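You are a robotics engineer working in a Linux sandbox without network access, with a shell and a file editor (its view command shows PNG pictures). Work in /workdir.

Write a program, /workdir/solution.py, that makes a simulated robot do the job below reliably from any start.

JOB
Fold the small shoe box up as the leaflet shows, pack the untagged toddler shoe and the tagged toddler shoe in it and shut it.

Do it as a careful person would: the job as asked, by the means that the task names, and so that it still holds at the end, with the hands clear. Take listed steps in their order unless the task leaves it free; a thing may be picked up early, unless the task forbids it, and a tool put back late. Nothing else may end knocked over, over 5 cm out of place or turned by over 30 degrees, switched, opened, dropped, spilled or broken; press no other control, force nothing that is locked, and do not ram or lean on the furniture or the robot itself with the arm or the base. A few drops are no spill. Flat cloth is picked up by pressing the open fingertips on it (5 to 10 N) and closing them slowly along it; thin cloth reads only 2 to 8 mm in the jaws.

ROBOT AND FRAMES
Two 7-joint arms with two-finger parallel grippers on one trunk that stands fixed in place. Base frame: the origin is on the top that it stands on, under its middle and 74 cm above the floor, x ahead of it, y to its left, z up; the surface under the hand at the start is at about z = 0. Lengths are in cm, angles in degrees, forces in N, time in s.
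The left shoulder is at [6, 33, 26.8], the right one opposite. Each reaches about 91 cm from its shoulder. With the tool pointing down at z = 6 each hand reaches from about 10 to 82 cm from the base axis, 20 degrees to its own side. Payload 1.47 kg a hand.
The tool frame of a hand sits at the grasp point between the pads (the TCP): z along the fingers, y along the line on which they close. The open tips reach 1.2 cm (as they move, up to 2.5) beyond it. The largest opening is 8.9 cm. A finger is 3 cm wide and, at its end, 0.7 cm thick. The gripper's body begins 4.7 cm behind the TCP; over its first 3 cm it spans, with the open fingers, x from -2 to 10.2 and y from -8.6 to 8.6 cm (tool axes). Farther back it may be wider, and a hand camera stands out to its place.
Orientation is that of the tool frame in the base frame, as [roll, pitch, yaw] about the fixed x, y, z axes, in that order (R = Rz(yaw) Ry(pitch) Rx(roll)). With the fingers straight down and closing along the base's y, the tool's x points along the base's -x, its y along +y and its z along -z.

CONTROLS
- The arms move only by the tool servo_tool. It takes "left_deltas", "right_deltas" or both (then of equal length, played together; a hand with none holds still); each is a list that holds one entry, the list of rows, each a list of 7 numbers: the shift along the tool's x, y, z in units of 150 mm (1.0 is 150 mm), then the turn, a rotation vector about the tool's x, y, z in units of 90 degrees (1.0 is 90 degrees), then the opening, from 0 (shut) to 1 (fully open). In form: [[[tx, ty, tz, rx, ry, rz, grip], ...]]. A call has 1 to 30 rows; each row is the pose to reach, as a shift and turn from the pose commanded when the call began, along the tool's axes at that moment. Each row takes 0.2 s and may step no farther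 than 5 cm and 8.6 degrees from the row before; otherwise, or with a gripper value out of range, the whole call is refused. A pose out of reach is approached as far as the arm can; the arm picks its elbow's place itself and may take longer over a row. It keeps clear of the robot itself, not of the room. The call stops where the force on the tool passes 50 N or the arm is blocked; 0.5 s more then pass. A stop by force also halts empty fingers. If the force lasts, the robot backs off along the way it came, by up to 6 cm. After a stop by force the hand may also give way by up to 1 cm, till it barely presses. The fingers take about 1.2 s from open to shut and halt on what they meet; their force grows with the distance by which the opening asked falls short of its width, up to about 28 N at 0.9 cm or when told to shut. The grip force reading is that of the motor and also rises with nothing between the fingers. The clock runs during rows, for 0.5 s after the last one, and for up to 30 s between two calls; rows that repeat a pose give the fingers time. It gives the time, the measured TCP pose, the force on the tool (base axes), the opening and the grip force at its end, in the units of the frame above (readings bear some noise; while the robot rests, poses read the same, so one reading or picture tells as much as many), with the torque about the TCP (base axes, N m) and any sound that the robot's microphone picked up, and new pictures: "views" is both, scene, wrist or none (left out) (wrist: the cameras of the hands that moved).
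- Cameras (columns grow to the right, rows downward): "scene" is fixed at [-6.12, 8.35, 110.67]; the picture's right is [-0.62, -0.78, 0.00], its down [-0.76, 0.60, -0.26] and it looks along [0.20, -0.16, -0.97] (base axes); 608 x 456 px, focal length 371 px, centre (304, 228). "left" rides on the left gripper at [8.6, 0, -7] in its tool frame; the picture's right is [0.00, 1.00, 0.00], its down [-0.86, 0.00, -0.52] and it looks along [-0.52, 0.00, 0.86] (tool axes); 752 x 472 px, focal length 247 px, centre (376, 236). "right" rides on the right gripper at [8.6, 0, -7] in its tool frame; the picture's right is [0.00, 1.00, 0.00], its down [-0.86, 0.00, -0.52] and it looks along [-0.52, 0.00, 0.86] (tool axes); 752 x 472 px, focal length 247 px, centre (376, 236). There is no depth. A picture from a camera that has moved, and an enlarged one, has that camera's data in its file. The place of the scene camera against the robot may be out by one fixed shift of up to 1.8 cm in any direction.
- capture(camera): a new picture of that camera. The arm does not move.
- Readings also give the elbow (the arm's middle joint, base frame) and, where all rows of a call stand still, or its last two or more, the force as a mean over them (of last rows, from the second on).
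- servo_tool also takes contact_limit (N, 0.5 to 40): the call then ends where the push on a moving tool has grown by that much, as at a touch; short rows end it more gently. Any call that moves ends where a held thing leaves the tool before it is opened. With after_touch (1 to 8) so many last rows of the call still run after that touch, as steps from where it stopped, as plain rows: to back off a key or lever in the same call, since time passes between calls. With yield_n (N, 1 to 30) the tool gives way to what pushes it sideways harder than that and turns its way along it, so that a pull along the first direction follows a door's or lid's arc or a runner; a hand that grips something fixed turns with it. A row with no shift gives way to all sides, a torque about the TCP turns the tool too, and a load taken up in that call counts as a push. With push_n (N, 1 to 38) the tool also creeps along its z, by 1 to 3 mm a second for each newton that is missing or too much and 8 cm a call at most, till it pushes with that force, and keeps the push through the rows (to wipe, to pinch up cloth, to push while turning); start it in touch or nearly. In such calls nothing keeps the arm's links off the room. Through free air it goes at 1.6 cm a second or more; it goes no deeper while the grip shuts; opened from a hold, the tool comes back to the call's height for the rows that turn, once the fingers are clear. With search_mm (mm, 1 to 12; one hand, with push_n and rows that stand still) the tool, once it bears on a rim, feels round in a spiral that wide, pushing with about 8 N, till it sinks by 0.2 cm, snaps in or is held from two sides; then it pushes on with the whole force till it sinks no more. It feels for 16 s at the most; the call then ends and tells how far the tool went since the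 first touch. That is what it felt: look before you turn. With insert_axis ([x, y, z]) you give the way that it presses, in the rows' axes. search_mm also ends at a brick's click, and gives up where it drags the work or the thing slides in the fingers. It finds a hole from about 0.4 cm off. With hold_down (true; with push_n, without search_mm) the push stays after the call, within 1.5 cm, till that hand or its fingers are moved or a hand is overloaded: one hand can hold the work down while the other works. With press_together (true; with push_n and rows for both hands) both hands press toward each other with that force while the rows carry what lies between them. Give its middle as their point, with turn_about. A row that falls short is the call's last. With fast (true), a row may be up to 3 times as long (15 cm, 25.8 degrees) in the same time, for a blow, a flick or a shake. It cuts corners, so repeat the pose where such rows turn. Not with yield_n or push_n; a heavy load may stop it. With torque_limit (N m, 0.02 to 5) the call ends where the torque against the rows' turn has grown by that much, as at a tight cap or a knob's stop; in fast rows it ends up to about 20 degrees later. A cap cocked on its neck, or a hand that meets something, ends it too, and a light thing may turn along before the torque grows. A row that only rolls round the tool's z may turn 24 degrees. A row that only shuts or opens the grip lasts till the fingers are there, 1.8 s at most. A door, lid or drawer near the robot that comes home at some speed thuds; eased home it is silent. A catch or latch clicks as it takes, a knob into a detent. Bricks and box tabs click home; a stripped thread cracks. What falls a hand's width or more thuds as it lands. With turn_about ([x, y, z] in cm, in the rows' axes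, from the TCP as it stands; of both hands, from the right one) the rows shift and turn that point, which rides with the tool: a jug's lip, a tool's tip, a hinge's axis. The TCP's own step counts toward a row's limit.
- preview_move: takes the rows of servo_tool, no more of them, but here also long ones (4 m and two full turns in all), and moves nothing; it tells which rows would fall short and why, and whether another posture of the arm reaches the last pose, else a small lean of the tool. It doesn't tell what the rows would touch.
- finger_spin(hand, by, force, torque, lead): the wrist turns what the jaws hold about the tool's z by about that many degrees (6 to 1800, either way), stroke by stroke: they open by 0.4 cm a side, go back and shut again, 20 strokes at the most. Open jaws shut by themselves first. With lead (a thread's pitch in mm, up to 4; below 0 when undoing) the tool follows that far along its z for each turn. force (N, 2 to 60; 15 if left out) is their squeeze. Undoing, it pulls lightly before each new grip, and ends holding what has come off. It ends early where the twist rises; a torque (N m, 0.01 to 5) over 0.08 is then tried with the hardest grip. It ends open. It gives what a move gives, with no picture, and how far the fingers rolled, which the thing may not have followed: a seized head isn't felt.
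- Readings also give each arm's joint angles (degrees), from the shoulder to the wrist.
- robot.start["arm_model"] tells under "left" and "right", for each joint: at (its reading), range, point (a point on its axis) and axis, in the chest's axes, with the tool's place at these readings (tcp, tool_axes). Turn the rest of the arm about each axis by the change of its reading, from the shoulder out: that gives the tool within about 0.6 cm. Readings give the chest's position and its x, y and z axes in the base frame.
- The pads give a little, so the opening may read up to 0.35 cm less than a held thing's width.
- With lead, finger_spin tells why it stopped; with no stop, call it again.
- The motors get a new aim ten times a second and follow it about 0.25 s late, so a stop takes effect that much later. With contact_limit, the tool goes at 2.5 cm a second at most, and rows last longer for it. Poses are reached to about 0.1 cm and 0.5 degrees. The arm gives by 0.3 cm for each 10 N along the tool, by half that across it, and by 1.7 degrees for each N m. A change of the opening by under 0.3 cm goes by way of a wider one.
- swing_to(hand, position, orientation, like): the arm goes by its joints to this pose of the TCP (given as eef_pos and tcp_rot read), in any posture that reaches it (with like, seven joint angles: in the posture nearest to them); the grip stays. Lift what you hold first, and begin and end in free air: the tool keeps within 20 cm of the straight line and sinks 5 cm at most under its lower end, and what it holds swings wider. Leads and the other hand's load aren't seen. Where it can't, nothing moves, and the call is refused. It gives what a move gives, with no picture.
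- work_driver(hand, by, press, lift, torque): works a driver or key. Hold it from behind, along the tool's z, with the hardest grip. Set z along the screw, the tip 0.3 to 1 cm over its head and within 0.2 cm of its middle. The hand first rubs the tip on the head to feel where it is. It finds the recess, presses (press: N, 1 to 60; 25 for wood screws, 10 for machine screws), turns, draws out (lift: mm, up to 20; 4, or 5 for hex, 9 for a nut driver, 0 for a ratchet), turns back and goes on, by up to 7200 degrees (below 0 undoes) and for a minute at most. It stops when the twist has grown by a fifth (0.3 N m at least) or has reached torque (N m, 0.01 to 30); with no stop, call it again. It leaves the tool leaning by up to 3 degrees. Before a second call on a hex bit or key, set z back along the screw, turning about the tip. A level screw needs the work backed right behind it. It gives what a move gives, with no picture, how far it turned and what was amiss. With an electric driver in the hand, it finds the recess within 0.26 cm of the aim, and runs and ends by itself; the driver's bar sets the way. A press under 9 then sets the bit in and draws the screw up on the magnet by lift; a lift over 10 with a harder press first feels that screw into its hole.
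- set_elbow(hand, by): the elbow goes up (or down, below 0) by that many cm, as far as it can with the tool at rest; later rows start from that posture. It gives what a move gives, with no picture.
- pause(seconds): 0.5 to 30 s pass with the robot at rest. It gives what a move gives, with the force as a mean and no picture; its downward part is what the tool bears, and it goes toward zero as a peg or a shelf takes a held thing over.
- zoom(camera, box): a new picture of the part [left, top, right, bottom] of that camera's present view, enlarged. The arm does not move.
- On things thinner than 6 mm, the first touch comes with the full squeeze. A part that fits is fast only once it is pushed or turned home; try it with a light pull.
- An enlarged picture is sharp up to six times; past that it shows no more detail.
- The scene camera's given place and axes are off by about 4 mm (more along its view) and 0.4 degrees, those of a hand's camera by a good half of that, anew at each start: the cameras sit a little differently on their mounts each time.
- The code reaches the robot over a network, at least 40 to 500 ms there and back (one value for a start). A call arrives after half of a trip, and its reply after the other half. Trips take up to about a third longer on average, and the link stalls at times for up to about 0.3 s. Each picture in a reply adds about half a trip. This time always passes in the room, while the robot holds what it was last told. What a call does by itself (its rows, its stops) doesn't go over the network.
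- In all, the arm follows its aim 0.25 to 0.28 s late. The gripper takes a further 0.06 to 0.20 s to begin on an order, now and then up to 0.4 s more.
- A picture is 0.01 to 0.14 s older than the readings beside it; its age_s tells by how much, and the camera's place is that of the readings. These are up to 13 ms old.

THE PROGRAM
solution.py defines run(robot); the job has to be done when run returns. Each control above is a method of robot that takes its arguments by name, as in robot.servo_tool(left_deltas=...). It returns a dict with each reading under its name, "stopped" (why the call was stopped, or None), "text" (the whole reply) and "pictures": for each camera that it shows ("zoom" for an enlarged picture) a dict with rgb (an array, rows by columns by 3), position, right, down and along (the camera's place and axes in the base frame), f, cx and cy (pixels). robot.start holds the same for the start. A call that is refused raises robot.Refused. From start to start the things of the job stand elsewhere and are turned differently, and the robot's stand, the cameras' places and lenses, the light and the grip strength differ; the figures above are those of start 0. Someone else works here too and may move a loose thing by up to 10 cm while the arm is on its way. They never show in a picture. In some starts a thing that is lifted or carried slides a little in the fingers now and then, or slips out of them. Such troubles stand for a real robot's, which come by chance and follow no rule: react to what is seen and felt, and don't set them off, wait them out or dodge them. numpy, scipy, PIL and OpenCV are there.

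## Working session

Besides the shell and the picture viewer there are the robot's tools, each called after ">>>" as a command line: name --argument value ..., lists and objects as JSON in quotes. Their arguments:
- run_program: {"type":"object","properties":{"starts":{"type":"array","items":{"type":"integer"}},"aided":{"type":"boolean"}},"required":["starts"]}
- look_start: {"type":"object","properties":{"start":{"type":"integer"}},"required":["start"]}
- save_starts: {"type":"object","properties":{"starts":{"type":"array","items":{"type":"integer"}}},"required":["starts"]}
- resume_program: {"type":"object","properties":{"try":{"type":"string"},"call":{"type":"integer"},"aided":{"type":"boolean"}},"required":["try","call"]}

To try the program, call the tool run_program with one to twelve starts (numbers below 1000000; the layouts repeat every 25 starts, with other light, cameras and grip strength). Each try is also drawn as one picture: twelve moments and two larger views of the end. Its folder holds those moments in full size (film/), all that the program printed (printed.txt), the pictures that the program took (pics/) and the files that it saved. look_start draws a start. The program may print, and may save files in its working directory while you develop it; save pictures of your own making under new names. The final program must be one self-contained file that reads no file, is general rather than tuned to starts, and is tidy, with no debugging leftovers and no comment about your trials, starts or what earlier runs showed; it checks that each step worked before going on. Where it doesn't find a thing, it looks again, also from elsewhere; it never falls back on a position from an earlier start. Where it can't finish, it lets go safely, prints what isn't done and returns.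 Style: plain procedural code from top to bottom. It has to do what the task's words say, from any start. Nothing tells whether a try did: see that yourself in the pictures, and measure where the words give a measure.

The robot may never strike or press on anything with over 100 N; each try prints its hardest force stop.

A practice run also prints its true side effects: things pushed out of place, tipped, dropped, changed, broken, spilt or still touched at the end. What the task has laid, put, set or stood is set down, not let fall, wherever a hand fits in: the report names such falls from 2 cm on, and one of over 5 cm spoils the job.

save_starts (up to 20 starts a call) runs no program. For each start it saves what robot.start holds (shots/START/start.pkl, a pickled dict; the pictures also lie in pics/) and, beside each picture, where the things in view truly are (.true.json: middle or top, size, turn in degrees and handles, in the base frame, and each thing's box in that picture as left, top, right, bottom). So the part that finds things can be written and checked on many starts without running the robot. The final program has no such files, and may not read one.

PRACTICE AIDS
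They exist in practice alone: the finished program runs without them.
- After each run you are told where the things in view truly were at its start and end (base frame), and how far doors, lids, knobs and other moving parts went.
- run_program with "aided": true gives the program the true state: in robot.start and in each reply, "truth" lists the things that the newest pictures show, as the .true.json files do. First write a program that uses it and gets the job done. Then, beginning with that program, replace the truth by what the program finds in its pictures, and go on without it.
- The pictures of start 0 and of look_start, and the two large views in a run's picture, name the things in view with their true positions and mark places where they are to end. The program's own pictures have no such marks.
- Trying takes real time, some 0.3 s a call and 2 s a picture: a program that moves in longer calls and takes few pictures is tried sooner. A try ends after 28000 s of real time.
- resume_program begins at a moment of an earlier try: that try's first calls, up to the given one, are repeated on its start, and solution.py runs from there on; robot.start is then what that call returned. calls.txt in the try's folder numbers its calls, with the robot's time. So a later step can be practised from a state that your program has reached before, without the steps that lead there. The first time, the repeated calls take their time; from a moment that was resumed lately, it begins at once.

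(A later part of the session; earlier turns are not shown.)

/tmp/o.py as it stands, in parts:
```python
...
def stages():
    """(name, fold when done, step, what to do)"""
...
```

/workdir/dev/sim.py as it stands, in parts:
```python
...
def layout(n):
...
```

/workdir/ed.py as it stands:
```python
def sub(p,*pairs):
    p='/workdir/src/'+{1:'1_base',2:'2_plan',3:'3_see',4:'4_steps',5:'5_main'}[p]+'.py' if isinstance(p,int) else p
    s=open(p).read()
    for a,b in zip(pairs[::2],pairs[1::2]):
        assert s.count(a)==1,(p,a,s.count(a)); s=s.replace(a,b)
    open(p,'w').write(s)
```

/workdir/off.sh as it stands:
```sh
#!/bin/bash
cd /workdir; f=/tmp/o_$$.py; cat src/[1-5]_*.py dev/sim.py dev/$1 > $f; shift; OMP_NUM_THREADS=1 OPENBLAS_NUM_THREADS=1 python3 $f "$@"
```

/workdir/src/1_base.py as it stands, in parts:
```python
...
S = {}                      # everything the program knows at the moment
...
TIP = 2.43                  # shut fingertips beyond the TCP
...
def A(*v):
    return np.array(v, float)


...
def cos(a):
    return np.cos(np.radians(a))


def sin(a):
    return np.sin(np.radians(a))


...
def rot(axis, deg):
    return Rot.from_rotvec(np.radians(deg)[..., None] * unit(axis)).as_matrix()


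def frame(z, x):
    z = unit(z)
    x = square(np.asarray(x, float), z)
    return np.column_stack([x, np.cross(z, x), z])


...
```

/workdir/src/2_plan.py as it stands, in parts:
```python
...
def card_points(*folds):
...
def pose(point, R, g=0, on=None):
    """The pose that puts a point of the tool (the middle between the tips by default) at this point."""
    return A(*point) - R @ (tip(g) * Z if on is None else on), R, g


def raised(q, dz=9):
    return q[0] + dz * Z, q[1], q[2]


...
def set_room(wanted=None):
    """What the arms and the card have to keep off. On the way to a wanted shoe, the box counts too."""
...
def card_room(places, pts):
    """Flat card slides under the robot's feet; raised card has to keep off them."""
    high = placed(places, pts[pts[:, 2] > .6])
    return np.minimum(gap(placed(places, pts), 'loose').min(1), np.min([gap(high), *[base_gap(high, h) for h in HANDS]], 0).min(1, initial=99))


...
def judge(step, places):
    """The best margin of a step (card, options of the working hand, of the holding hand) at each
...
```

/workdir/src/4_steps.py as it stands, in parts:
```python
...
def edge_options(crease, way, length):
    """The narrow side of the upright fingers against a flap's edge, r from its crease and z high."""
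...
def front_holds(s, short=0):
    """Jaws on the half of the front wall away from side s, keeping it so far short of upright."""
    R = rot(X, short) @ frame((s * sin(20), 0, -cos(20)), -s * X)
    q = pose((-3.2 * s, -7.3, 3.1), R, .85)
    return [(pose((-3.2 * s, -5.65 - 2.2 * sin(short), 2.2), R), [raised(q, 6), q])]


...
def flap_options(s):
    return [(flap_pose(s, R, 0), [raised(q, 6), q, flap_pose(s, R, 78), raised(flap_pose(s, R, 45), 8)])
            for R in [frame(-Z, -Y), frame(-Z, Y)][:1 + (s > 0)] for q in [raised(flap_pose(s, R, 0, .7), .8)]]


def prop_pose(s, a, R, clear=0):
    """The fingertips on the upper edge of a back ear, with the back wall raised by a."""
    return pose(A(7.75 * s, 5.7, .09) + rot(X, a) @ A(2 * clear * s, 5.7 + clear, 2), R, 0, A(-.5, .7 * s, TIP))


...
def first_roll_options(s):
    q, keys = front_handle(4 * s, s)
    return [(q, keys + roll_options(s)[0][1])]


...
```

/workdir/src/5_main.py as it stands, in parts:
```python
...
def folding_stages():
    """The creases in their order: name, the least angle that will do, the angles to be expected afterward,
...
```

```bash
cd /workdir && cat > dev/s8.py <<'E'
def optA(s):
    def pp(a,R,clear=0): return pose(A(7.75 * s, 5.7, .09) + rot(X, a) @ A(1.5 * clear * s, 5.7 + clear, 2), R, 0, A(1.5, 0, TIP))
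    return [(R, [raised(pp(0, R, 1.5), 7), *[pp(a, R) for a in (0, 45, 90, 112)]]) for out, front in ((8, 0), (0, 15)) for R in [frame((-s * sin(out), sin(front), -1), -Y)]]
def optB(s,out,front,yaw=0):
    R=rot(Z,yaw*s)@frame((-s*np.tan(np.radians(out)),np.tan(np.radians(front)),-1),s*X)
    return [(R, [raised(prop_pose(s, 0, R, 1.2), 7), *[prop_pose(s, a, R) for a in (0, 45, 90, 102)]])]
for n in map(int,sys.argv[1:]):
    layout(n); S['shoes'][0]['place']=A(12,62,0); set_room(); st=folding_stages()
    for s in st[:8]: S['fold'].update(s[2])
    for s,name,aid in ((1,'A',optA(-1)),(1,'B-10',optB(-1,22,-10)),(1,'B+8',optB(-1,22,8)),(-1,'B',optB(1,22,0)),(-1,'A',optA(1))):
        G={**S['fold'],('outer',s):40,('inner',s):43}
        step=card_points(*[{**G,'back':b} for b in (0,15,45,90)]),first_roll_options(s),aid
        P=np.stack(np.meshgrid(np.arange(12,52,2.),np.arange(-6,52,2.),np.arange(-180,180,7.5)),-1).reshape(-1,3)
        P=P[np.concatenate([card_room(p,step[0][::2]) for p in np.array_split(P,30)])>-1]
        m=np.concatenate([judge(step,p)[0] for p in np.array_split(P,6)])
        out=[]
        for lo in range(-180,180,30):
            j=np.flatnonzero((P[:,2]>=lo)&(P[:,2]<lo+30))
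            if len(j) and m[j].max()>-.5: b=j[np.argmax(m[j])]; out.append('%s:%.1f(%d)'%(P[b].astype(int),m[b],(m[j]>.3).sum()))
        print(n,s,name,*out)
E
(./off.sh s8.py 5) & (./off.sh s8.py 2 > /tmp/b.txt); wait; cat /tmp/b.txt; grep -v "hover\|held\|arranged" runs/060_start5/log.txt | awk '$1>620 && $1<790' | cut -c1-70
```

```text
5 1 A [ 30  24 -97]:-0.1(0) [24 16 82]:1.9(12) [24 20 97]:2.2(32) [ 30  34 135]:2.8(42) [ 30  36 150]:1.8(7)
5 1 B-10 [ 30  24 -97]:-0.1(0) [32 16 75]:0.2(0) [28 22 97]:1.2(2) [ 26  28 120]:1.0(1) [ 28  42 150]:1.7(7)
5 1 B+8 [ 30  24 -97]:-0.1(0) [32 18 82]:0.4(1) [26 20 97]:2.9(32) [ 26  34 135]:0.1(0) [ 26  36 150]:0.1(0)
5 -1 B
5 -1 A [  24   18 -172]:0.1(0)
2 1 A [  34   24 -105]:0.5(1) [34 18 52]:0.2(0) [30 14 82]:3.0(30) [30 14 90]:3.0(89) [ 32  30 120]:3.0(98) [ 30  36 150]:1.8(11)
2 1 B-10 [  34   24 -105]:0.5(1) [34 18 52]:0.2(0) [34 18 60]:1.5(9) [30 22 97]:1.5(9) [ 28  28 120]:2.4(41) [ 28  40 150]:2.1(19)
2 1 B+8 [  38   26 -112]:1.0(3) [34 18 52]:0.2(0) [34 16 82]:2.4(16) [34 18 90]:3.0(82) [ 28  34 135]:2.3(31) [ 26  36 150]:0.3(0)
2 -1 B [  28   12 -165]:0.6(3) [  24   12 -150]:-0.3(0) [  32   38 -105]:0.6(1) [ 34  38 -90]:0.3(0) [36 16  0]:-0.1(0) [30 12 45]:0.9(1) [36 30 60]:0.6(1)
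2 -1 A [  26   18 -172]:2.0(25) [  24   10 -150]:1.0(1) [  34   38 -105]:1.5(15) [ 36  34 -90]:1.1(3) [30 20  0]:-0.4(0) [30 12 45]:0.5(1) [28 10 60]:0.7(3) [ 28  18 172]:0.3(0)
638 t1071 look 25.4,21.9,14.0 err(0.1,-0.0,-0.1) r247 w8 d0.05 t+=0/4 
638 t1071 == folding the crease ('outer', 1)
669 t1120 look 25.4,21.7,14.2 err(0.1,-0.0,0.2) r312 w8 d0.05 o+=39/38
669 t1120 == folding the crease ('outer', 1)
669 t1120 drag r 0.0,-5.7,5.7 -> 30.2,25.9,-56.7
686 t1160 look 30.3,25.9,-56.7 err(0.1,-0.0,-0.1) r391 w8 d0.05
686 t1160 drag r 0.0,-5.7,5.7 -> 24.6,19.9,8.5
698 t1200 look 24.8,19.9,8.7 err(0.2,-0.0,0.1) r334 w16 d0.05
698 t1200 drag l -4.0,-5.7,5.7 -> 40.7,30.4,55.0
715 t1226 look 40.8,30.2,54.9 err(0.1,-0.1,-0.1) r186 w12 d0.07
715 t1226 drag l -4.0,-5.7,5.7 -> 34.4,35.0,147.4
730 t1249 look 34.5,35.0,147.3 err(0.0,-0.0,0.0) r210 w15 d0.07
776 t1333   heard click, click
787 t1345 look 33.4,34.9,144.5 err(0.1,-0.1,0.1) r224 w6 d0.08 back=89
787 t1345 == folding the crease ('inner', -1)
787 t1345 drag l -4.0,-5.7,5.7 -> 27.2,36.5,82.8
```

```bash
cd /workdir && python3 - <<'E'
from ed import sub
sub(5,'''    G = {**F, 'tuck': 70, ('wing', 1): 90, ('wing', -1): 90}
''','''    for s in (-1, 1):
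        up = {('inner', s): 87}
        stages.append((('inner', s), 62, up, (card_points(F, F | up), edge_options((14.7 * s, -2.3), (s, 0), 6.65), front_holds(s)),
                       fold_over, ((s, 0), 6.65, 160)))
        F = F | up
    G = F | {'tuck': 70, ('wing', 1): 90, ('wing', -1): 90}
''',
'''        up, half = {('inner', s): 87}, {('outer', s): 40, ('inner', s): 43}
''','''        half = {('outer', s): 40, ('inner', s): 43}
''',
'''        stages.append((('inner', s), 62, up, (card_points(G, {**G, **up}), edge_options((14.7 * s, -2.3), (s, 0), 6.65), front_holds(s)),
                       fold_over, ((s, 0), 6.65, 160)))
        stages.append((('outer', s), 22, half, (card_points({**G, **up}), flap_options(s), front_holds(s)), raise_flap, (s,)))
''','''        stages.append((('outer', s), 22, half, (card_points(G), flap_options(s), front_holds(s)), raise_flap, (s,)))
''',
"[{**G, **half, 'back': back, 'lid': lid} for back, lid in ((0, 0), (15, 0), (45, 0), (90, 0))]","[G | half | {'back': back} for back in (0, 15, 45, 90)]",
"card_points({**G, **half}), roll","card_points(G | half), roll","G = {**G, **shut}","G = G | shut")
sub(4,'''    R = frame((-s * sin(22), 0, -cos(22)), s * X)
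    return [(R, [raised(prop_pose(s, 0, R, 1.2), 7), *[prop_pose(s, a, R) for a in (0, 45, 90, 102)]])]
''','''    return [(R, [raised(prop_pose(s, 0, R, 1.2), 7), *[prop_pose(s, a, R) for a in (0, 45, 90, 102)]])
            for forward in (0, .12) for R in [frame((-.41 * s, forward, -1), s * X)]]
''')
E
python3 --version; ( ./off.sh s3.py 1 5 2 0 8 ; ./off.sh s3.py 3 5 2 ) & ( ./off.sh s3.py 2 5 2 6 3 11 4 ) > /tmp/b.txt ; wait; cat /tmp/b.txt
```

```text
Python 3.13.15
L 5 {l 16,46>11,61 L45}... front. fe+ fe-. be+ be- i-. i+. tuck.. w+... w-.. o+... o+:0.2@29,38,145. o-. o- pack. pack shut | drags 20 93s
L 2 {l 17,43>17,62 L33}.. front. fe+ fe- be+. be- i- i+. tuck. w+.. w-. o+.. o+ o-. o- pack pack. shut | drags 13 72s
L 0 {l 8,19>27,38 L34} {r 21,-38>27,-40 L35}. front. fe+ fe- be+. be- i- i+. tuck w+ w-. o+. o+. o-. o-. pack pack shut | drags 9 88s
L 8 {l 18,14>32,38 L33} {r 21,-38>30,-45 L25}.. front. fe+ fe- be+ be-. i- i+. tuck w+ w- o+. o+ o-. o- pack pack. shut | drags 8 127s
maxrss MB 243
L 5 {l 16,46>14,62 L33}... front. fe+ fe-. be+ be- i-... i+. tuck w+:-0.0@36,21,3.... w- o+:-99.0@44,28,87 | drags 13 154s
L 2 {l 17,43>11,59 L33}.. front. fe+ fe- be+. be- i-. i+
Still running in the background as job /tmp/bash_jobs.1000/c58c009a992f (pid 3269).
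```

```bash
cd /workdir; cat /tmp/b.txt | tail -40; ls /tmp/bash_jobs.1000/c58c009a992f; ps aux | grep python | head; wc -l src/*.py
```

```text
L 5 {l 16,46>11,59 L15}....... front. fe+ fe-. be+ be- i-. i+. tuck... w+. w-.. o+..... o+. o- o- pack pack. shut | drags 24 98s
L 2 {l 17,43>11,60 L33}... front. fe+ fe- be+. be- i-. i+ tuck. w+. w-. o+... o+. o- o- pack pack. shut | drags 14 50s
L 6 {l 10,53>14,61 L18} {r 16,-16>13,-12 L15}... front. fe+ fe-. be+ be- i-. i+. tuck w+. w-. o+. o+ o-. o- pack pack. shut | drags 12 76s
L 3 {l 29,31>31,62 L0}.. front. fe+ fe- be+. be- i-. i+. tuck w+.. w-. o+. o+ o-. o- pack pack. shut | drags 12 103s
L 11 {l 17,48>14,59 L23}... front. fe+ fe- be+. be- i-. i+ tuck. w+ w-. o+.. o+. o-. o- pack. pack shut | drags 13 62s
L 4 {l 26,32>12,56 L23} {r 19,-21>25,-20 L33}.. front. fe+ fe- be+. be- i- i+. tuck w+. w- o+:-99.0@42,10,30 | drags 6 148s
maxrss MB 222
pid
rc
stderr
stdout
waiter
agent     3425  0.0  0.0   4320  2660 ?        S    15:52   0:00 grep python
  159 src/1_base.py
  333 src/2_plan.py
  346 src/3_see.py
  383 src/4_steps.py
  406 src/5_main.py
 1627 total
```

```bash
cd /workdir; cat src/1_base.py src/2_plan.py
```

```text
"""Fold a shoe box from its flat blank, pack two toddler shoes in it and shut it.

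The hand cameras map the table and follow the box by fitting a model of its panels. For each step the
program judges where the two arms have room, drags the box there if need be, makes the fold and looks
at the result.
"""
import re
from contextlib import suppress

import cv2
import numpy as np
from scipy.optimize import minimize
from scipy.spatial.transform import Rotation as Rot

S = {}                      # everything the program knows at the moment
HANDS = ('left', 'right')
TIP = 2.43                  # shut fingertips beyond the TCP
OPEN = 8.88
RANDOM = np.random.default_rng(1)


class Stuck(Exception):
    """The job cannot be carried on."""


    """A step went wrong: the hands let go, and it is tried anew."""


# ---------------------------------------------------------------- geometry

def A(*v):
    return np.array(v, float)


X, Y, Z = np.eye(3)


def cos(a):
    return np.cos(np.radians(a))


def sin(a):
    return np.sin(np.radians(a))


def norm(v):
    return np.linalg.norm(v, axis=-1, keepdims=True)


def dot(a, b):
    return (a * b).sum(-1, keepdims=True)


def unit(v):
    return np.asarray(v, float) / (norm(v) + 1e-9)


def square(v, z):
    return unit(v - dot(v, z) * z)


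def wrap(a):
    return (a + 180) % 360 - 180


def rot(axis, deg):
    return Rot.from_rotvec(np.radians(deg)[..., None] * unit(axis)).as_matrix()


def frame(z, x):
    z = unit(z)
    x = square(np.asarray(x, float), z)
    return np.column_stack([x, np.cross(z, x), z])


def turn(Ra, Rb):
    return Rot.from_matrix(Ra.T @ Rb).as_rotvec()


def tip(g):
    """How far the fingertips reach beyond the TCP at the opening g."""
    return -3.2 + np.sqrt(5.7 ** 2 - (g * OPEN / 2 - .85) ** 2)


# ---------------------------------------------------------------- robot calls

def other(h):
    return HANDS[h == 'left']


def measured(h):
    r = S['reply']
    return A(*r[h + '_eef_pos']), Rot.from_euler('xyz', r[h + '_tcp_rot'], degrees=True).as_matrix()


def joints(h):
    return A(*S['reply'][h + '_joint angles'])


def force(h):
    return A(*S['reply'].get(h + '_mean force', S['reply'][h + '_wrist_force']))


def width(h):
    return S['reply'][h + '_width']


def call(name, **kw):
    r = getattr(S['robot'], name)(**kw)
    if 'left_eef_pos' in r:
        S['reply'] = r
        S['clicks'] += r.get('heard', '').count('click')
    return r


def go(h, *path, v=4., w=8., hold=0, sync=False, feel=False, **kw):
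    """Lead a hand through poses (position, axes, opening; None keeps a value), v cm and w degrees a row.
    If it is held up, that gives False where it was to feel its way, and else ends the step."""
    rows, a = [], S[h]
    for goal in path:
        b = [old if new is None else new for old, new in zip(a, (*goal, None, None))]
        d = turn(a[1], b[1])
        n = int(max(np.linalg.norm(b[0] - a[0]) / v, np.degrees(np.linalg.norm(d)) / w)) + 1
        rows += [(a[0] + (b[0] - a[0]) * t, a[1] @ Rot.from_rotvec(d * t).as_matrix(), a[2] + (b[2] - a[2]) * t)
                 for t in np.arange(1, n + 1) / n]
        a = b
    rows += rows[-1:] * hold
    while rows:
        p0, R0, _ = S[h]
        deltas = [[*(R0.T @ (p - p0) / 15).tolist(), *(turn(R0, R) / (np.pi / 2)).tolist(), float(np.clip(g, 0, 1))]
                  for p, R, g in rows[:30]]
        try:
            r = call('servo_tool', views='none', **{h + '_deltas': [deltas]}, **kw)
        except S['robot'].Refused as refusal:
            raise Again(str(refusal))
        why = r['stopped'] or ''
        if 'held thing left' in why and S['load'] != h:
            rows = rows[max(int(re.search(r'row (\d+)', why)[1]) - 2, 0):]
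            S[h] = *measured(h), rows[0][2]
            continue
        S[h], rows = rows[:30][-1], rows[30:]
        if 'as far as the arm can' in r['text'] and norm(measured(h)[0] - S[h][0]) > 1.5:
            why = why or 'out of reach'
        if why or 'push_n' in kw or (sync and not rows):
            S[h] = *measured(h), S[h][2]
        if why and not feel:
            raise Again('the %s hand was held up: %s' % (h, why))
        if why:
            return False
    return True


def grip(h, g, hold=2):
    go(h, (None, None, g), hold=hold)


def lift(h, dz):
    go(h, (S[h][0] + dz * Z,), hold=1, sync=True, feel=True)


# ---------------------------------------------------------------- the blank
# Box frame: u across the base, v toward the lid, z up. A place is (x, y, yaw) of that frame.

def mirrored(*half):
    return A(*half, *[(-u, v) for u, v in half[::-1]])


# name: (parent, point on the crease, outward direction, outline when flat)
PANELS = {
    'base': (None, (0, 0), (1, 0), mirrored((8.05, -5.7), (8.05, 5.7))),
    'front': ('base', (0, -5.7), (0, -1), mirrored((0, -11), (.75, -11.3), (1.1, -12.1), (7.85, -12.1), (7.85, -5.7))[:-1]),
    'back': ('base', (0, 5.7), (0, 1), mirrored((7.85, 5.7), (7.85, 12.17))),
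    'lid': ('back', (0, 12.17), (0, 1), mirrored((7.25, 12.17), (7.25, 23.27))),
    'tuck': ('lid', (0, 23.27), (0, 1), mirrored((6.85, 23.27), (6.85, 27.4), (6.1, 28.6), (4.9, 29.15))),
}
for s in (1, -1):
    EAR = A((7.8, 5.8), (13.15, 5.8), (13.15, 10.35), (10.7, 11.75), (7.8, 12))
    PANELS['front ear', s] = 'front', (7.8 * s, 0), (s, 0), EAR * (s, -1)
    PANELS['back ear', s] = 'back', (7.8 * s, 0), (s, 0), EAR * (s, 1)
    PANELS['wing', s] = 'lid', (7.25 * s, 0), (s, 0), A((7.25, 12.2), (9.15, 12.85), (11, 14.4), (12.85, 17), (12.85, 20.85), (7.25, 22.85)) * (s, 1)
    for name, parent, u0, u1, v in (('outer', 'base', 8.05, 14.45, 5.82), ('top', ('outer', s), 14.45, 14.92, 5.6), ('inner', ('top', s), 14.92, 21.3, 5.35)):
        PANELS[name, s] = parent, (u0 * s, 0), (s, 0), A((u0, -v), (u1, -v), (u1, v), (u0, v)) * (s, 1)


def panels(fold):
    """The corners of each panel in the box frame, with the creases at the angles in fold."""
    moved, out = {None: (np.eye(3), .09 * Z)}, {}
    for name, (parent, point, way, outline) in PANELS.items():
        R, t = moved[parent]
        Q, point = rot(A(way[1], -way[0], 0), fold.get(name, 0)), A(*point, 0)
        R, t = moved[name] = R @ Q, t + R @ (point - Q @ point)
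        out[name] = outline @ R[:, :2].T + t
    return out


def card_points(*folds):
    pts = []
    for fold in folds:
        for corners in panels(fold).values():
            for a, b in zip(corners, np.roll(corners, 1, 0)):
                pts += [*np.linspace(a, b, int(np.linalg.norm(a - b) / 3) + 2), (a + b) / 4 + corners.mean(0) / 2]
    pts = A(*pts)
    return pts[np.unique(np.round(pts / 1.5), axis=0, return_index=True)[1]]


def placed(places, p, R=None):
    """Box-frame points p (and axes R) at each of the places."""
    B = rot(Z, places[:, 2])
    P = places[:, None] * (1, 1, 0) + p @ np.swapaxes(B, 1, 2)
    return P if R is None else (P, B[:, None] @ R)


def world(q, place=None):
    place = S['place'] if place is None else place
    B = rot(Z, place[2])
    return place * (1, 1, 0) + B @ q[0], B @ q[1], q[2]


def pose(point, R, g=0, on=None):
    """The pose that puts a point of the tool (the middle between the tips by default) at this point."""
    return A(*point) - R @ (tip(g) * Z if on is None else on), R, g


def raised(q, dz=9):
    return q[0] + dz * Z, q[1], q[2]


# ---------------------------------------------------------------- room for the arms

SHOULDER = {'left': A(6, 33, 26.8), 'right': A(6, -33, 26.8)}
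# Spheres (x, y, z, radius in the tool frame) round the fingers, gripper, camera and wrist
BALLS = A((0, 0, .5, 1.8), (0, 0, .5, 1.8), (0, 0, .5, 1.8), (0, 3.2, -3.6, 2), (0, -3.2, -3.6, 2), (.4, 2.3, -7.5, 3.3), (.4, -2.3, -7.5, 3.3),
          (0, 1.3, -12.5, 4), (0, -1.3, -12.5, 4), (-4.3, 0, -10.2, 2.3), (9.2, 0, -8.3, 2.4), (5.8, 0, -11, 1.3),
          (0, 0, -18.5, 4.2), (0, 0, -24.7, 4.8))
RADII = np.r_[BALLS[:, 3], 5.5, 6, 6, 6.5, 8, 6.5]      # then four on the forearm, the elbow and the upper arm
WRIST, ELBOW = 14, 18
CORNER = A(-40, -90, 0)
GRID = np.stack(np.meshgrid(np.arange(130), np.arange(190), indexing='ij'), -1) + CORNER[:2]


def distances(mask):
    outside, inside = (cv2.distanceTransform(m.astype(np.uint8), cv2.DIST_L2, 5) for m in (~mask, mask))
    return outside - inside - .5 + mask


def disc(x, y, r):
    return norm(GRID - (x, y))[..., 0] - r


def field(things, out=np.float32(99)):
    """Distance to the nearest of the things (footprint distances, height) on a 1 cm grid."""
    for d, top in things:
        d, up = np.float32(d[..., None]), np.arange(70, dtype=np.float32) - np.float32(top)
        out = np.minimum(out, np.where(up > 0, np.hypot(np.maximum(d, 0), up), d))
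    return out


def footprint(shoe):
    d = (GRID - shoe['place'][:2]) @ rot(Z, shoe['place'][2])[:2, :2]
    return np.hypot(np.maximum(np.abs(d[..., 0]) - 3.7, 0), d[..., 1]) - 2.3


def set_room(wanted=None):
    """What the arms and the card have to keep off. On the way to a wanted shoe, the box counts too."""
    things = [(footprint(shoe), 5.5) for shoe in S['shoes'] if shoe is not wanted and not in_box(shoe)]
    if wanted and S['fold'].get('front') and not in_box(wanted):
        for corners in panels(S['fold']).values():
            mask = np.zeros(GRID.shape[:2], np.uint8)
            cv2.fillPoly(mask, [np.int32(placed(S['place'][None], corners)[0] - CORNER + .5)[:, 1::-1]], 1)
            things += [(distances(mask > 0), corners[:, 2].max())] * bool(corners[:, 2].max() > 1)
    S['loose'] = field(things + [(S['wall'] - GRID[..., 1], 200)], S['fixed'])
    S['room'] = field([(disc(0, 0, 3), 200), (disc(0, 0, 5.5), 10), (disc(6, 0, 4), 9)], S['loose'])


def from_box(shoe):
    """A shoe's place in the box frame."""
    d = shoe['place'] - S['place']
    return A(*d[:2] @ rot(Z, S['place'][2])[:2, :2], wrap(d[2]))


def lane_place(v):
    return A(*placed(S['place'][None], v * Y[None])[0, 0, :2], S['place'][2])


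def in_box(shoe):
    return 'lane' in shoe or (S['fold'].get(('outer', -1), 0) > 70 and (np.abs(from_box(shoe)[:2]) < 5).all())


def gap(P, name='room'):
    i = np.clip(P - CORNER + .5, 0, (129, 189, 69)).astype(int)
    return S[name][i[..., 0], i[..., 1], i[..., 2]]


def base_gap(P, h, r=6.8, top=30):
    return np.hypot(norm(P[..., :2] - SHOULDER[h][:2])[..., 0], np.maximum(P[..., 2] - top, 0)) - r


def card_room(places, pts):
    """Flat card slides under the robot's feet; raised card has to keep off them."""
    high = placed(places, pts[pts[:, 2] > .6])
    return np.minimum(gap(placed(places, pts), 'loose').min(1), np.min([gap(high), *[base_gap(high, h) for h in HANDS]], 0).min(1, initial=99))


def arm_balls(h, P, R, g, elbow, wrist):
    b = BALLS[:, :3].copy()
    b[:5] += g * A((0, 0, -1), (0, 4.2, -1), (0, -4.2, -1), (0, 3.6, -2.2), (0, -3.6, -2.2))
    links = [wrist + (elbow - wrist) * t for t in (0, .25, .5, .75, 1)] + [(elbow + SHOULDER[h]) / 2]
    return np.concatenate([P[..., None, :] + b @ np.swapaxes(R, -1, -2), np.stack(links, -2)], -2)


def free_room(h, balls):
    near = balls[..., :WRIST + 2, :]
    shoulder = norm(near - SHOULDER[other(h)] - 4 * Z)[..., 0] - 14.5
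    bases = (np.min([base_gap(near, h, 5.5), base_gap(near, other(h)), shoulder], 0) - RADII[:WRIST + 2]).min(-1)
    return np.minimum(np.minimum((gap(balls) - RADII).min(-1), bases), (S['wall'] - 12.5 - balls[..., ELBOW, 1]) * 2)


def apart(a, b):
    d = norm(a[..., 1:, None, :] - b[..., None, 1:, :])[..., 0] - RADII[1:, None] - RADII[1:]
    return d.min((-1, -2))


def reach(h, P, R, g, swivel):
    """Margin, wrist roll and body spheres of an arm at tool poses, its elbow swung out by swivel."""
    z = R[..., 2]
    flange = P - 24.68 * z - SHOULDER[h]
    m = square(flange * (1, 1, 0), z)
    for _ in range(4):
        wrist = flange - 7.6 * m
        D, a = norm(wrist), unit(wrist)
        n = square(Z, a)
        n = n * cos(swivel) + np.cross(a, n) * sin(swivel)
        upper = np.arccos(np.clip((D * D - 346.5) / (59.54 * D), -1, 1))
        fore = np.arccos(np.clip((D * D + 346.5) / (70.22 * D), -1, 1)) + .2225
        f = a * np.cos(fore) - n * np.sin(fore)
        f = f - dot(f, z) * z
        m = square(f * np.sign(dot(f, m)) + .15 * m, z)
    balls = arm_balls(h, P, R, g, SHOULDER[h] + 29.77 * (a * np.cos(upper) + n * np.sin(upper)), SHOULDER[h] + wrist)
    roll = np.arctan2(dot(m, R[..., 1]), dot(m, R[..., 0]))[..., 0]
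    return np.minimum(np.min([D - 14.5, 63 - D, wrist[..., :1] + D / 4], 0)[..., 0], free_room(h, balls)), roll, balls


def path_room(h, P, R, g, swivel):
    """The same over paths (the last axis but the coordinates), on which the wrist cannot flip."""
    m, roll, balls = reach(h, P, R, g, swivel)
    roll = np.degrees(np.abs(np.unwrap(roll))).max(-1)
    return np.minimum(np.minimum(m.min(-1), (170 - roll) / 5), 3) - abs(swivel) / 40, balls


def ways(h, places, options):
    """For each option (what, key poses) and swivel: margins and body spheres at the places."""
    out = []
    for option in options[h] if isinstance(options, dict) else options:
        keys = option[1]
        P, R = placed(places, A(*[q[0] for q in keys]), A(*[q[1] for q in keys]))
        out += [(*path_room(h, P, R, max(q[2] for q in keys), swivel), (h, *option, swivel)) for swivel in (0, -30, 30)]
    return out


def judge(step, places):
    """The best margin of a step (card, options of the working hand, of the holding hand) at each
    place, and the ways of the two hands that give it."""
    card, work, aid = step
    limit = card_room(places, card) + 1.5
    best, how = np.full(len(places), -99.), np.empty(len(places), object)
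    ok = np.flatnonzero(limit > 0)
    for h in HANDS:
        helpers = ways(other(h), places[ok], aid)
        for m, balls, way in ways(h, places[ok], work):
            for m2, balls2, way2 in helpers or [(m, None, None)]:
                both = np.minimum(np.minimum(m, m2), limit[ok])
                k = np.flatnonzero(both > np.maximum(best[ok], -2))
                both = both[k]
                if aid:
                    both = np.minimum(both, apart(balls[k], balls2[k, -1:]).min(1))
                up = both > best[ok[k]]
                best[ok[k[up]]] = both[up]
                how[ok[k[up]]] = dict(work=way, aid=way2)
    return best, how


# ---------------------------------------------------------------- moving the arms through the room

def forward(h, q):
    """Tool pose, and points on and directions of the joint axes, at joint angles q."""
    m = S['model'][h]
    R, t, points, axes = np.broadcast_to(np.eye(3), (*q.shape[:-1], 3, 3)), 26.8 * Z, [], []
    for k in range(7):
        p, Q = A(*m['point'][k]), rot(m['axis'][k], q[..., k] - m['at'][k])
        points.append(R @ p + t)
        axes.append(R @ A(*m['axis'][k]))
        t, R = t + (R @ (p - Q @ p)[..., None])[..., 0], R @ Q
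    return R @ A(*m['tcp']) + t, R @ A(*m['tool_axes']).T, A(*points), A(*axes)


def posture(h, p, R, swivel):
    balls = reach(h, p, R, 0, swivel)[2]
    wrist = balls[WRIST] - SHOULDER[h]
    low, high = A(*S['model'][h]['range']).T
    found = []
    for roll in (-110, 110):
        q = A(-np.sign(SHOULDER[h][1]) * np.degrees(np.arctan2(wrist[1], wrist[0])), 0, 0, 120, 0, 60, roll)
        for weight in [1] * 25 + [1e-3] * 10:
            P, Q, points, axes = forward(h, q)
            e = np.r_[(p - P) / 30, Rot.from_matrix(R @ Q.T).as_rotvec(), weight * (balls[ELBOW] - points[3]) / 30]
            J = np.vstack([np.cross(axes, P - points).T / 30, axes.T,
                           weight * np.cross(axes, points[3] - points).T / 30 * (np.arange(7) < 3)])
            d = np.linalg.solve(J.T @ J + 1e-3 * np.eye(7), J.T @ e)
            q = np.clip(q + np.degrees(d) * min(1, .4 / (np.abs(d).max() + 1e-9)), low + 1, high - 1)
        found.append((np.linalg.norm(e[:6]) * 100 + (abs(q[2]) + abs(q[4])) / 90, tuple(q)))
    return A(*min(found)[1])


def body(h, q):
    P, R, points, _ = forward(h, q)
    return arm_balls(h, P, R, S[h][2], points[3], points[5])


def posture_room(h, q):
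    """Clearances of an arm from the room, the card, the table and the other arm, and of the shoe it holds."""
    b = body(h, q)
    card = placed(S['place'][None], card_points(S['fold']))[0]
    card = card[card[:, 2] > 1]
    near = norm(b[:, :WRIST, None] - card)[..., 0].min(-1, initial=99)
    load = np.min([gap(b[:, 0]), b[:, 0, 2], near[:, 0]], 0) - (8.5 if S['load'] == h else 0)
    return np.stack([free_room(h, b), (near - RADII[:WRIST]).min(-1), (b[..., 2] - RADII).min(-1) - 2,
                     apart(b, body(other(h), joints(other(h)))), load], -1)


def swing(h, q):
    """Take an arm to joint angles, in shorter steps where the robot refuses the long one."""
    p, R = forward(h, q)[:2]
    try:
        stopped = call('swing_to', hand=h, position=p.tolist(), like=q.tolist(),
                       orientation=Rot.from_matrix(R).as_euler('xyz', degrees=True).tolist())['stopped']
    except S['robot'].Refused as refusal:
        if np.abs(q - joints(h)).max() < 25:
            raise Again(str(refusal))
        swing(h, (q + joints(h)) / 2)
        return swing(h, q)
    S[h] = *measured(h), S[h][2]
    if stopped or (S['load'] == h and width(h) < 1.5):
        raise Again('the %s arm met something or lost its load' % h)


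def transfer(h, goal, swivel=0):
    """Take a hand by its joints to a pose in free air, round whatever is in the way, keeping a load low."""
    if abs(goal[2] - S[h][2]) > .01:
        grip(h, goal[2], 0)
    q0, q1 = joints(h), posture(h, goal[0], goal[1], swivel)
    low, high = A(*S['model'][h]['range']).T
    m0, m1 = posture_room(h, A(q0, q1)) - .3
    t = np.linspace(0, 1, 9)[:, None]
    part = np.r_[t, t + 1, t + 2] / 3
    enough = np.minimum(2.2, np.minimum(m0 + 5 * part ** 2, m1 + 5 * (1 - part) ** 2))
    best = np.inf, None, 0
    for spread in (0, 10, 10, 20, 20, 30, 30, 40, 40):
        via = np.linspace(q0, q1, 4) + RANDOM.normal(0, spread, (40 if spread else 1, 4, 7)) * A(0, 1, 1, 0)[:, None]
        via[:, 1:3] = np.clip(via[:, 1:3], np.maximum(low + 3, (-180, -70, -180, 30, -100, 0, -180)), high - 8)
        q = (via[:, :3, None] * (1 - t) + via[:, 1:, None] * t).reshape(-1, 7)
        room = posture_room(h, q).reshape(len(via), *enough.shape)
        lack = np.maximum(enough - room, 0).max((1, 2))
        height = forward(h, q)[0][:, 2].reshape(len(via), -1).max(1) if S['load'] == h else 0
        cost = lack + 1e-4 * np.abs(np.diff(via, axis=1)).sum((1, 2)) + height / 50
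        k = np.argmin(cost)
        if cost[k] < best[0]:
            best = cost[k], via[k, 1:] if spread or np.abs(q1 - q0).max() > 90 else [q1], (np.minimum(enough, 0) - room[k]).max()
        if not lack[k] and (S['load'] != h or not spread):
            break
    if best[2] > 1 or m1[0] < -2.5:
        raise Again('no free way for the %s arm' % h)
    for q in best[1]:
        swing(h, q)


def way_balls(way, places=None):
    h, _, keys, swivel = way
    P, R = placed(S['place'][None] if places is None else places, A(*[q[0] for q in keys]), A(*[q[1] for q in keys]))
    return reach(h, P, R, max(q[2] for q in keys), swivel)[2].reshape(-1, len(RADII), 3)


def park(h, balls):
    """Take an idle arm out of the way of the other one, whose body will pass through these spheres."""
    now = body(h, joints(h))
    if apart(now, balls).min() > 6:
        return
    spots = [(SHOULDER[h] * (1, 1, 0) + r * out + z * Z, frame(-Z, out)) for z in (38, 50) for r in (24, 34)
             for a in range(-100, 101, 25) for out in [A(cos(a), sin(a), 0)]]
    m, _, there = reach(h, A(*[q[0] for q in spots]), A(*[q[1] for q in spots]), 1, 0)
    score = np.minimum(np.minimum(m, 3), apart(there[:, None], balls).min(1) / 3) + np.minimum(m, 0) * 5 - norm(there - now).mean((1, 2)) / 100
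    transfer(h, (*spots[np.argmax(score)], S[h][2]))
```

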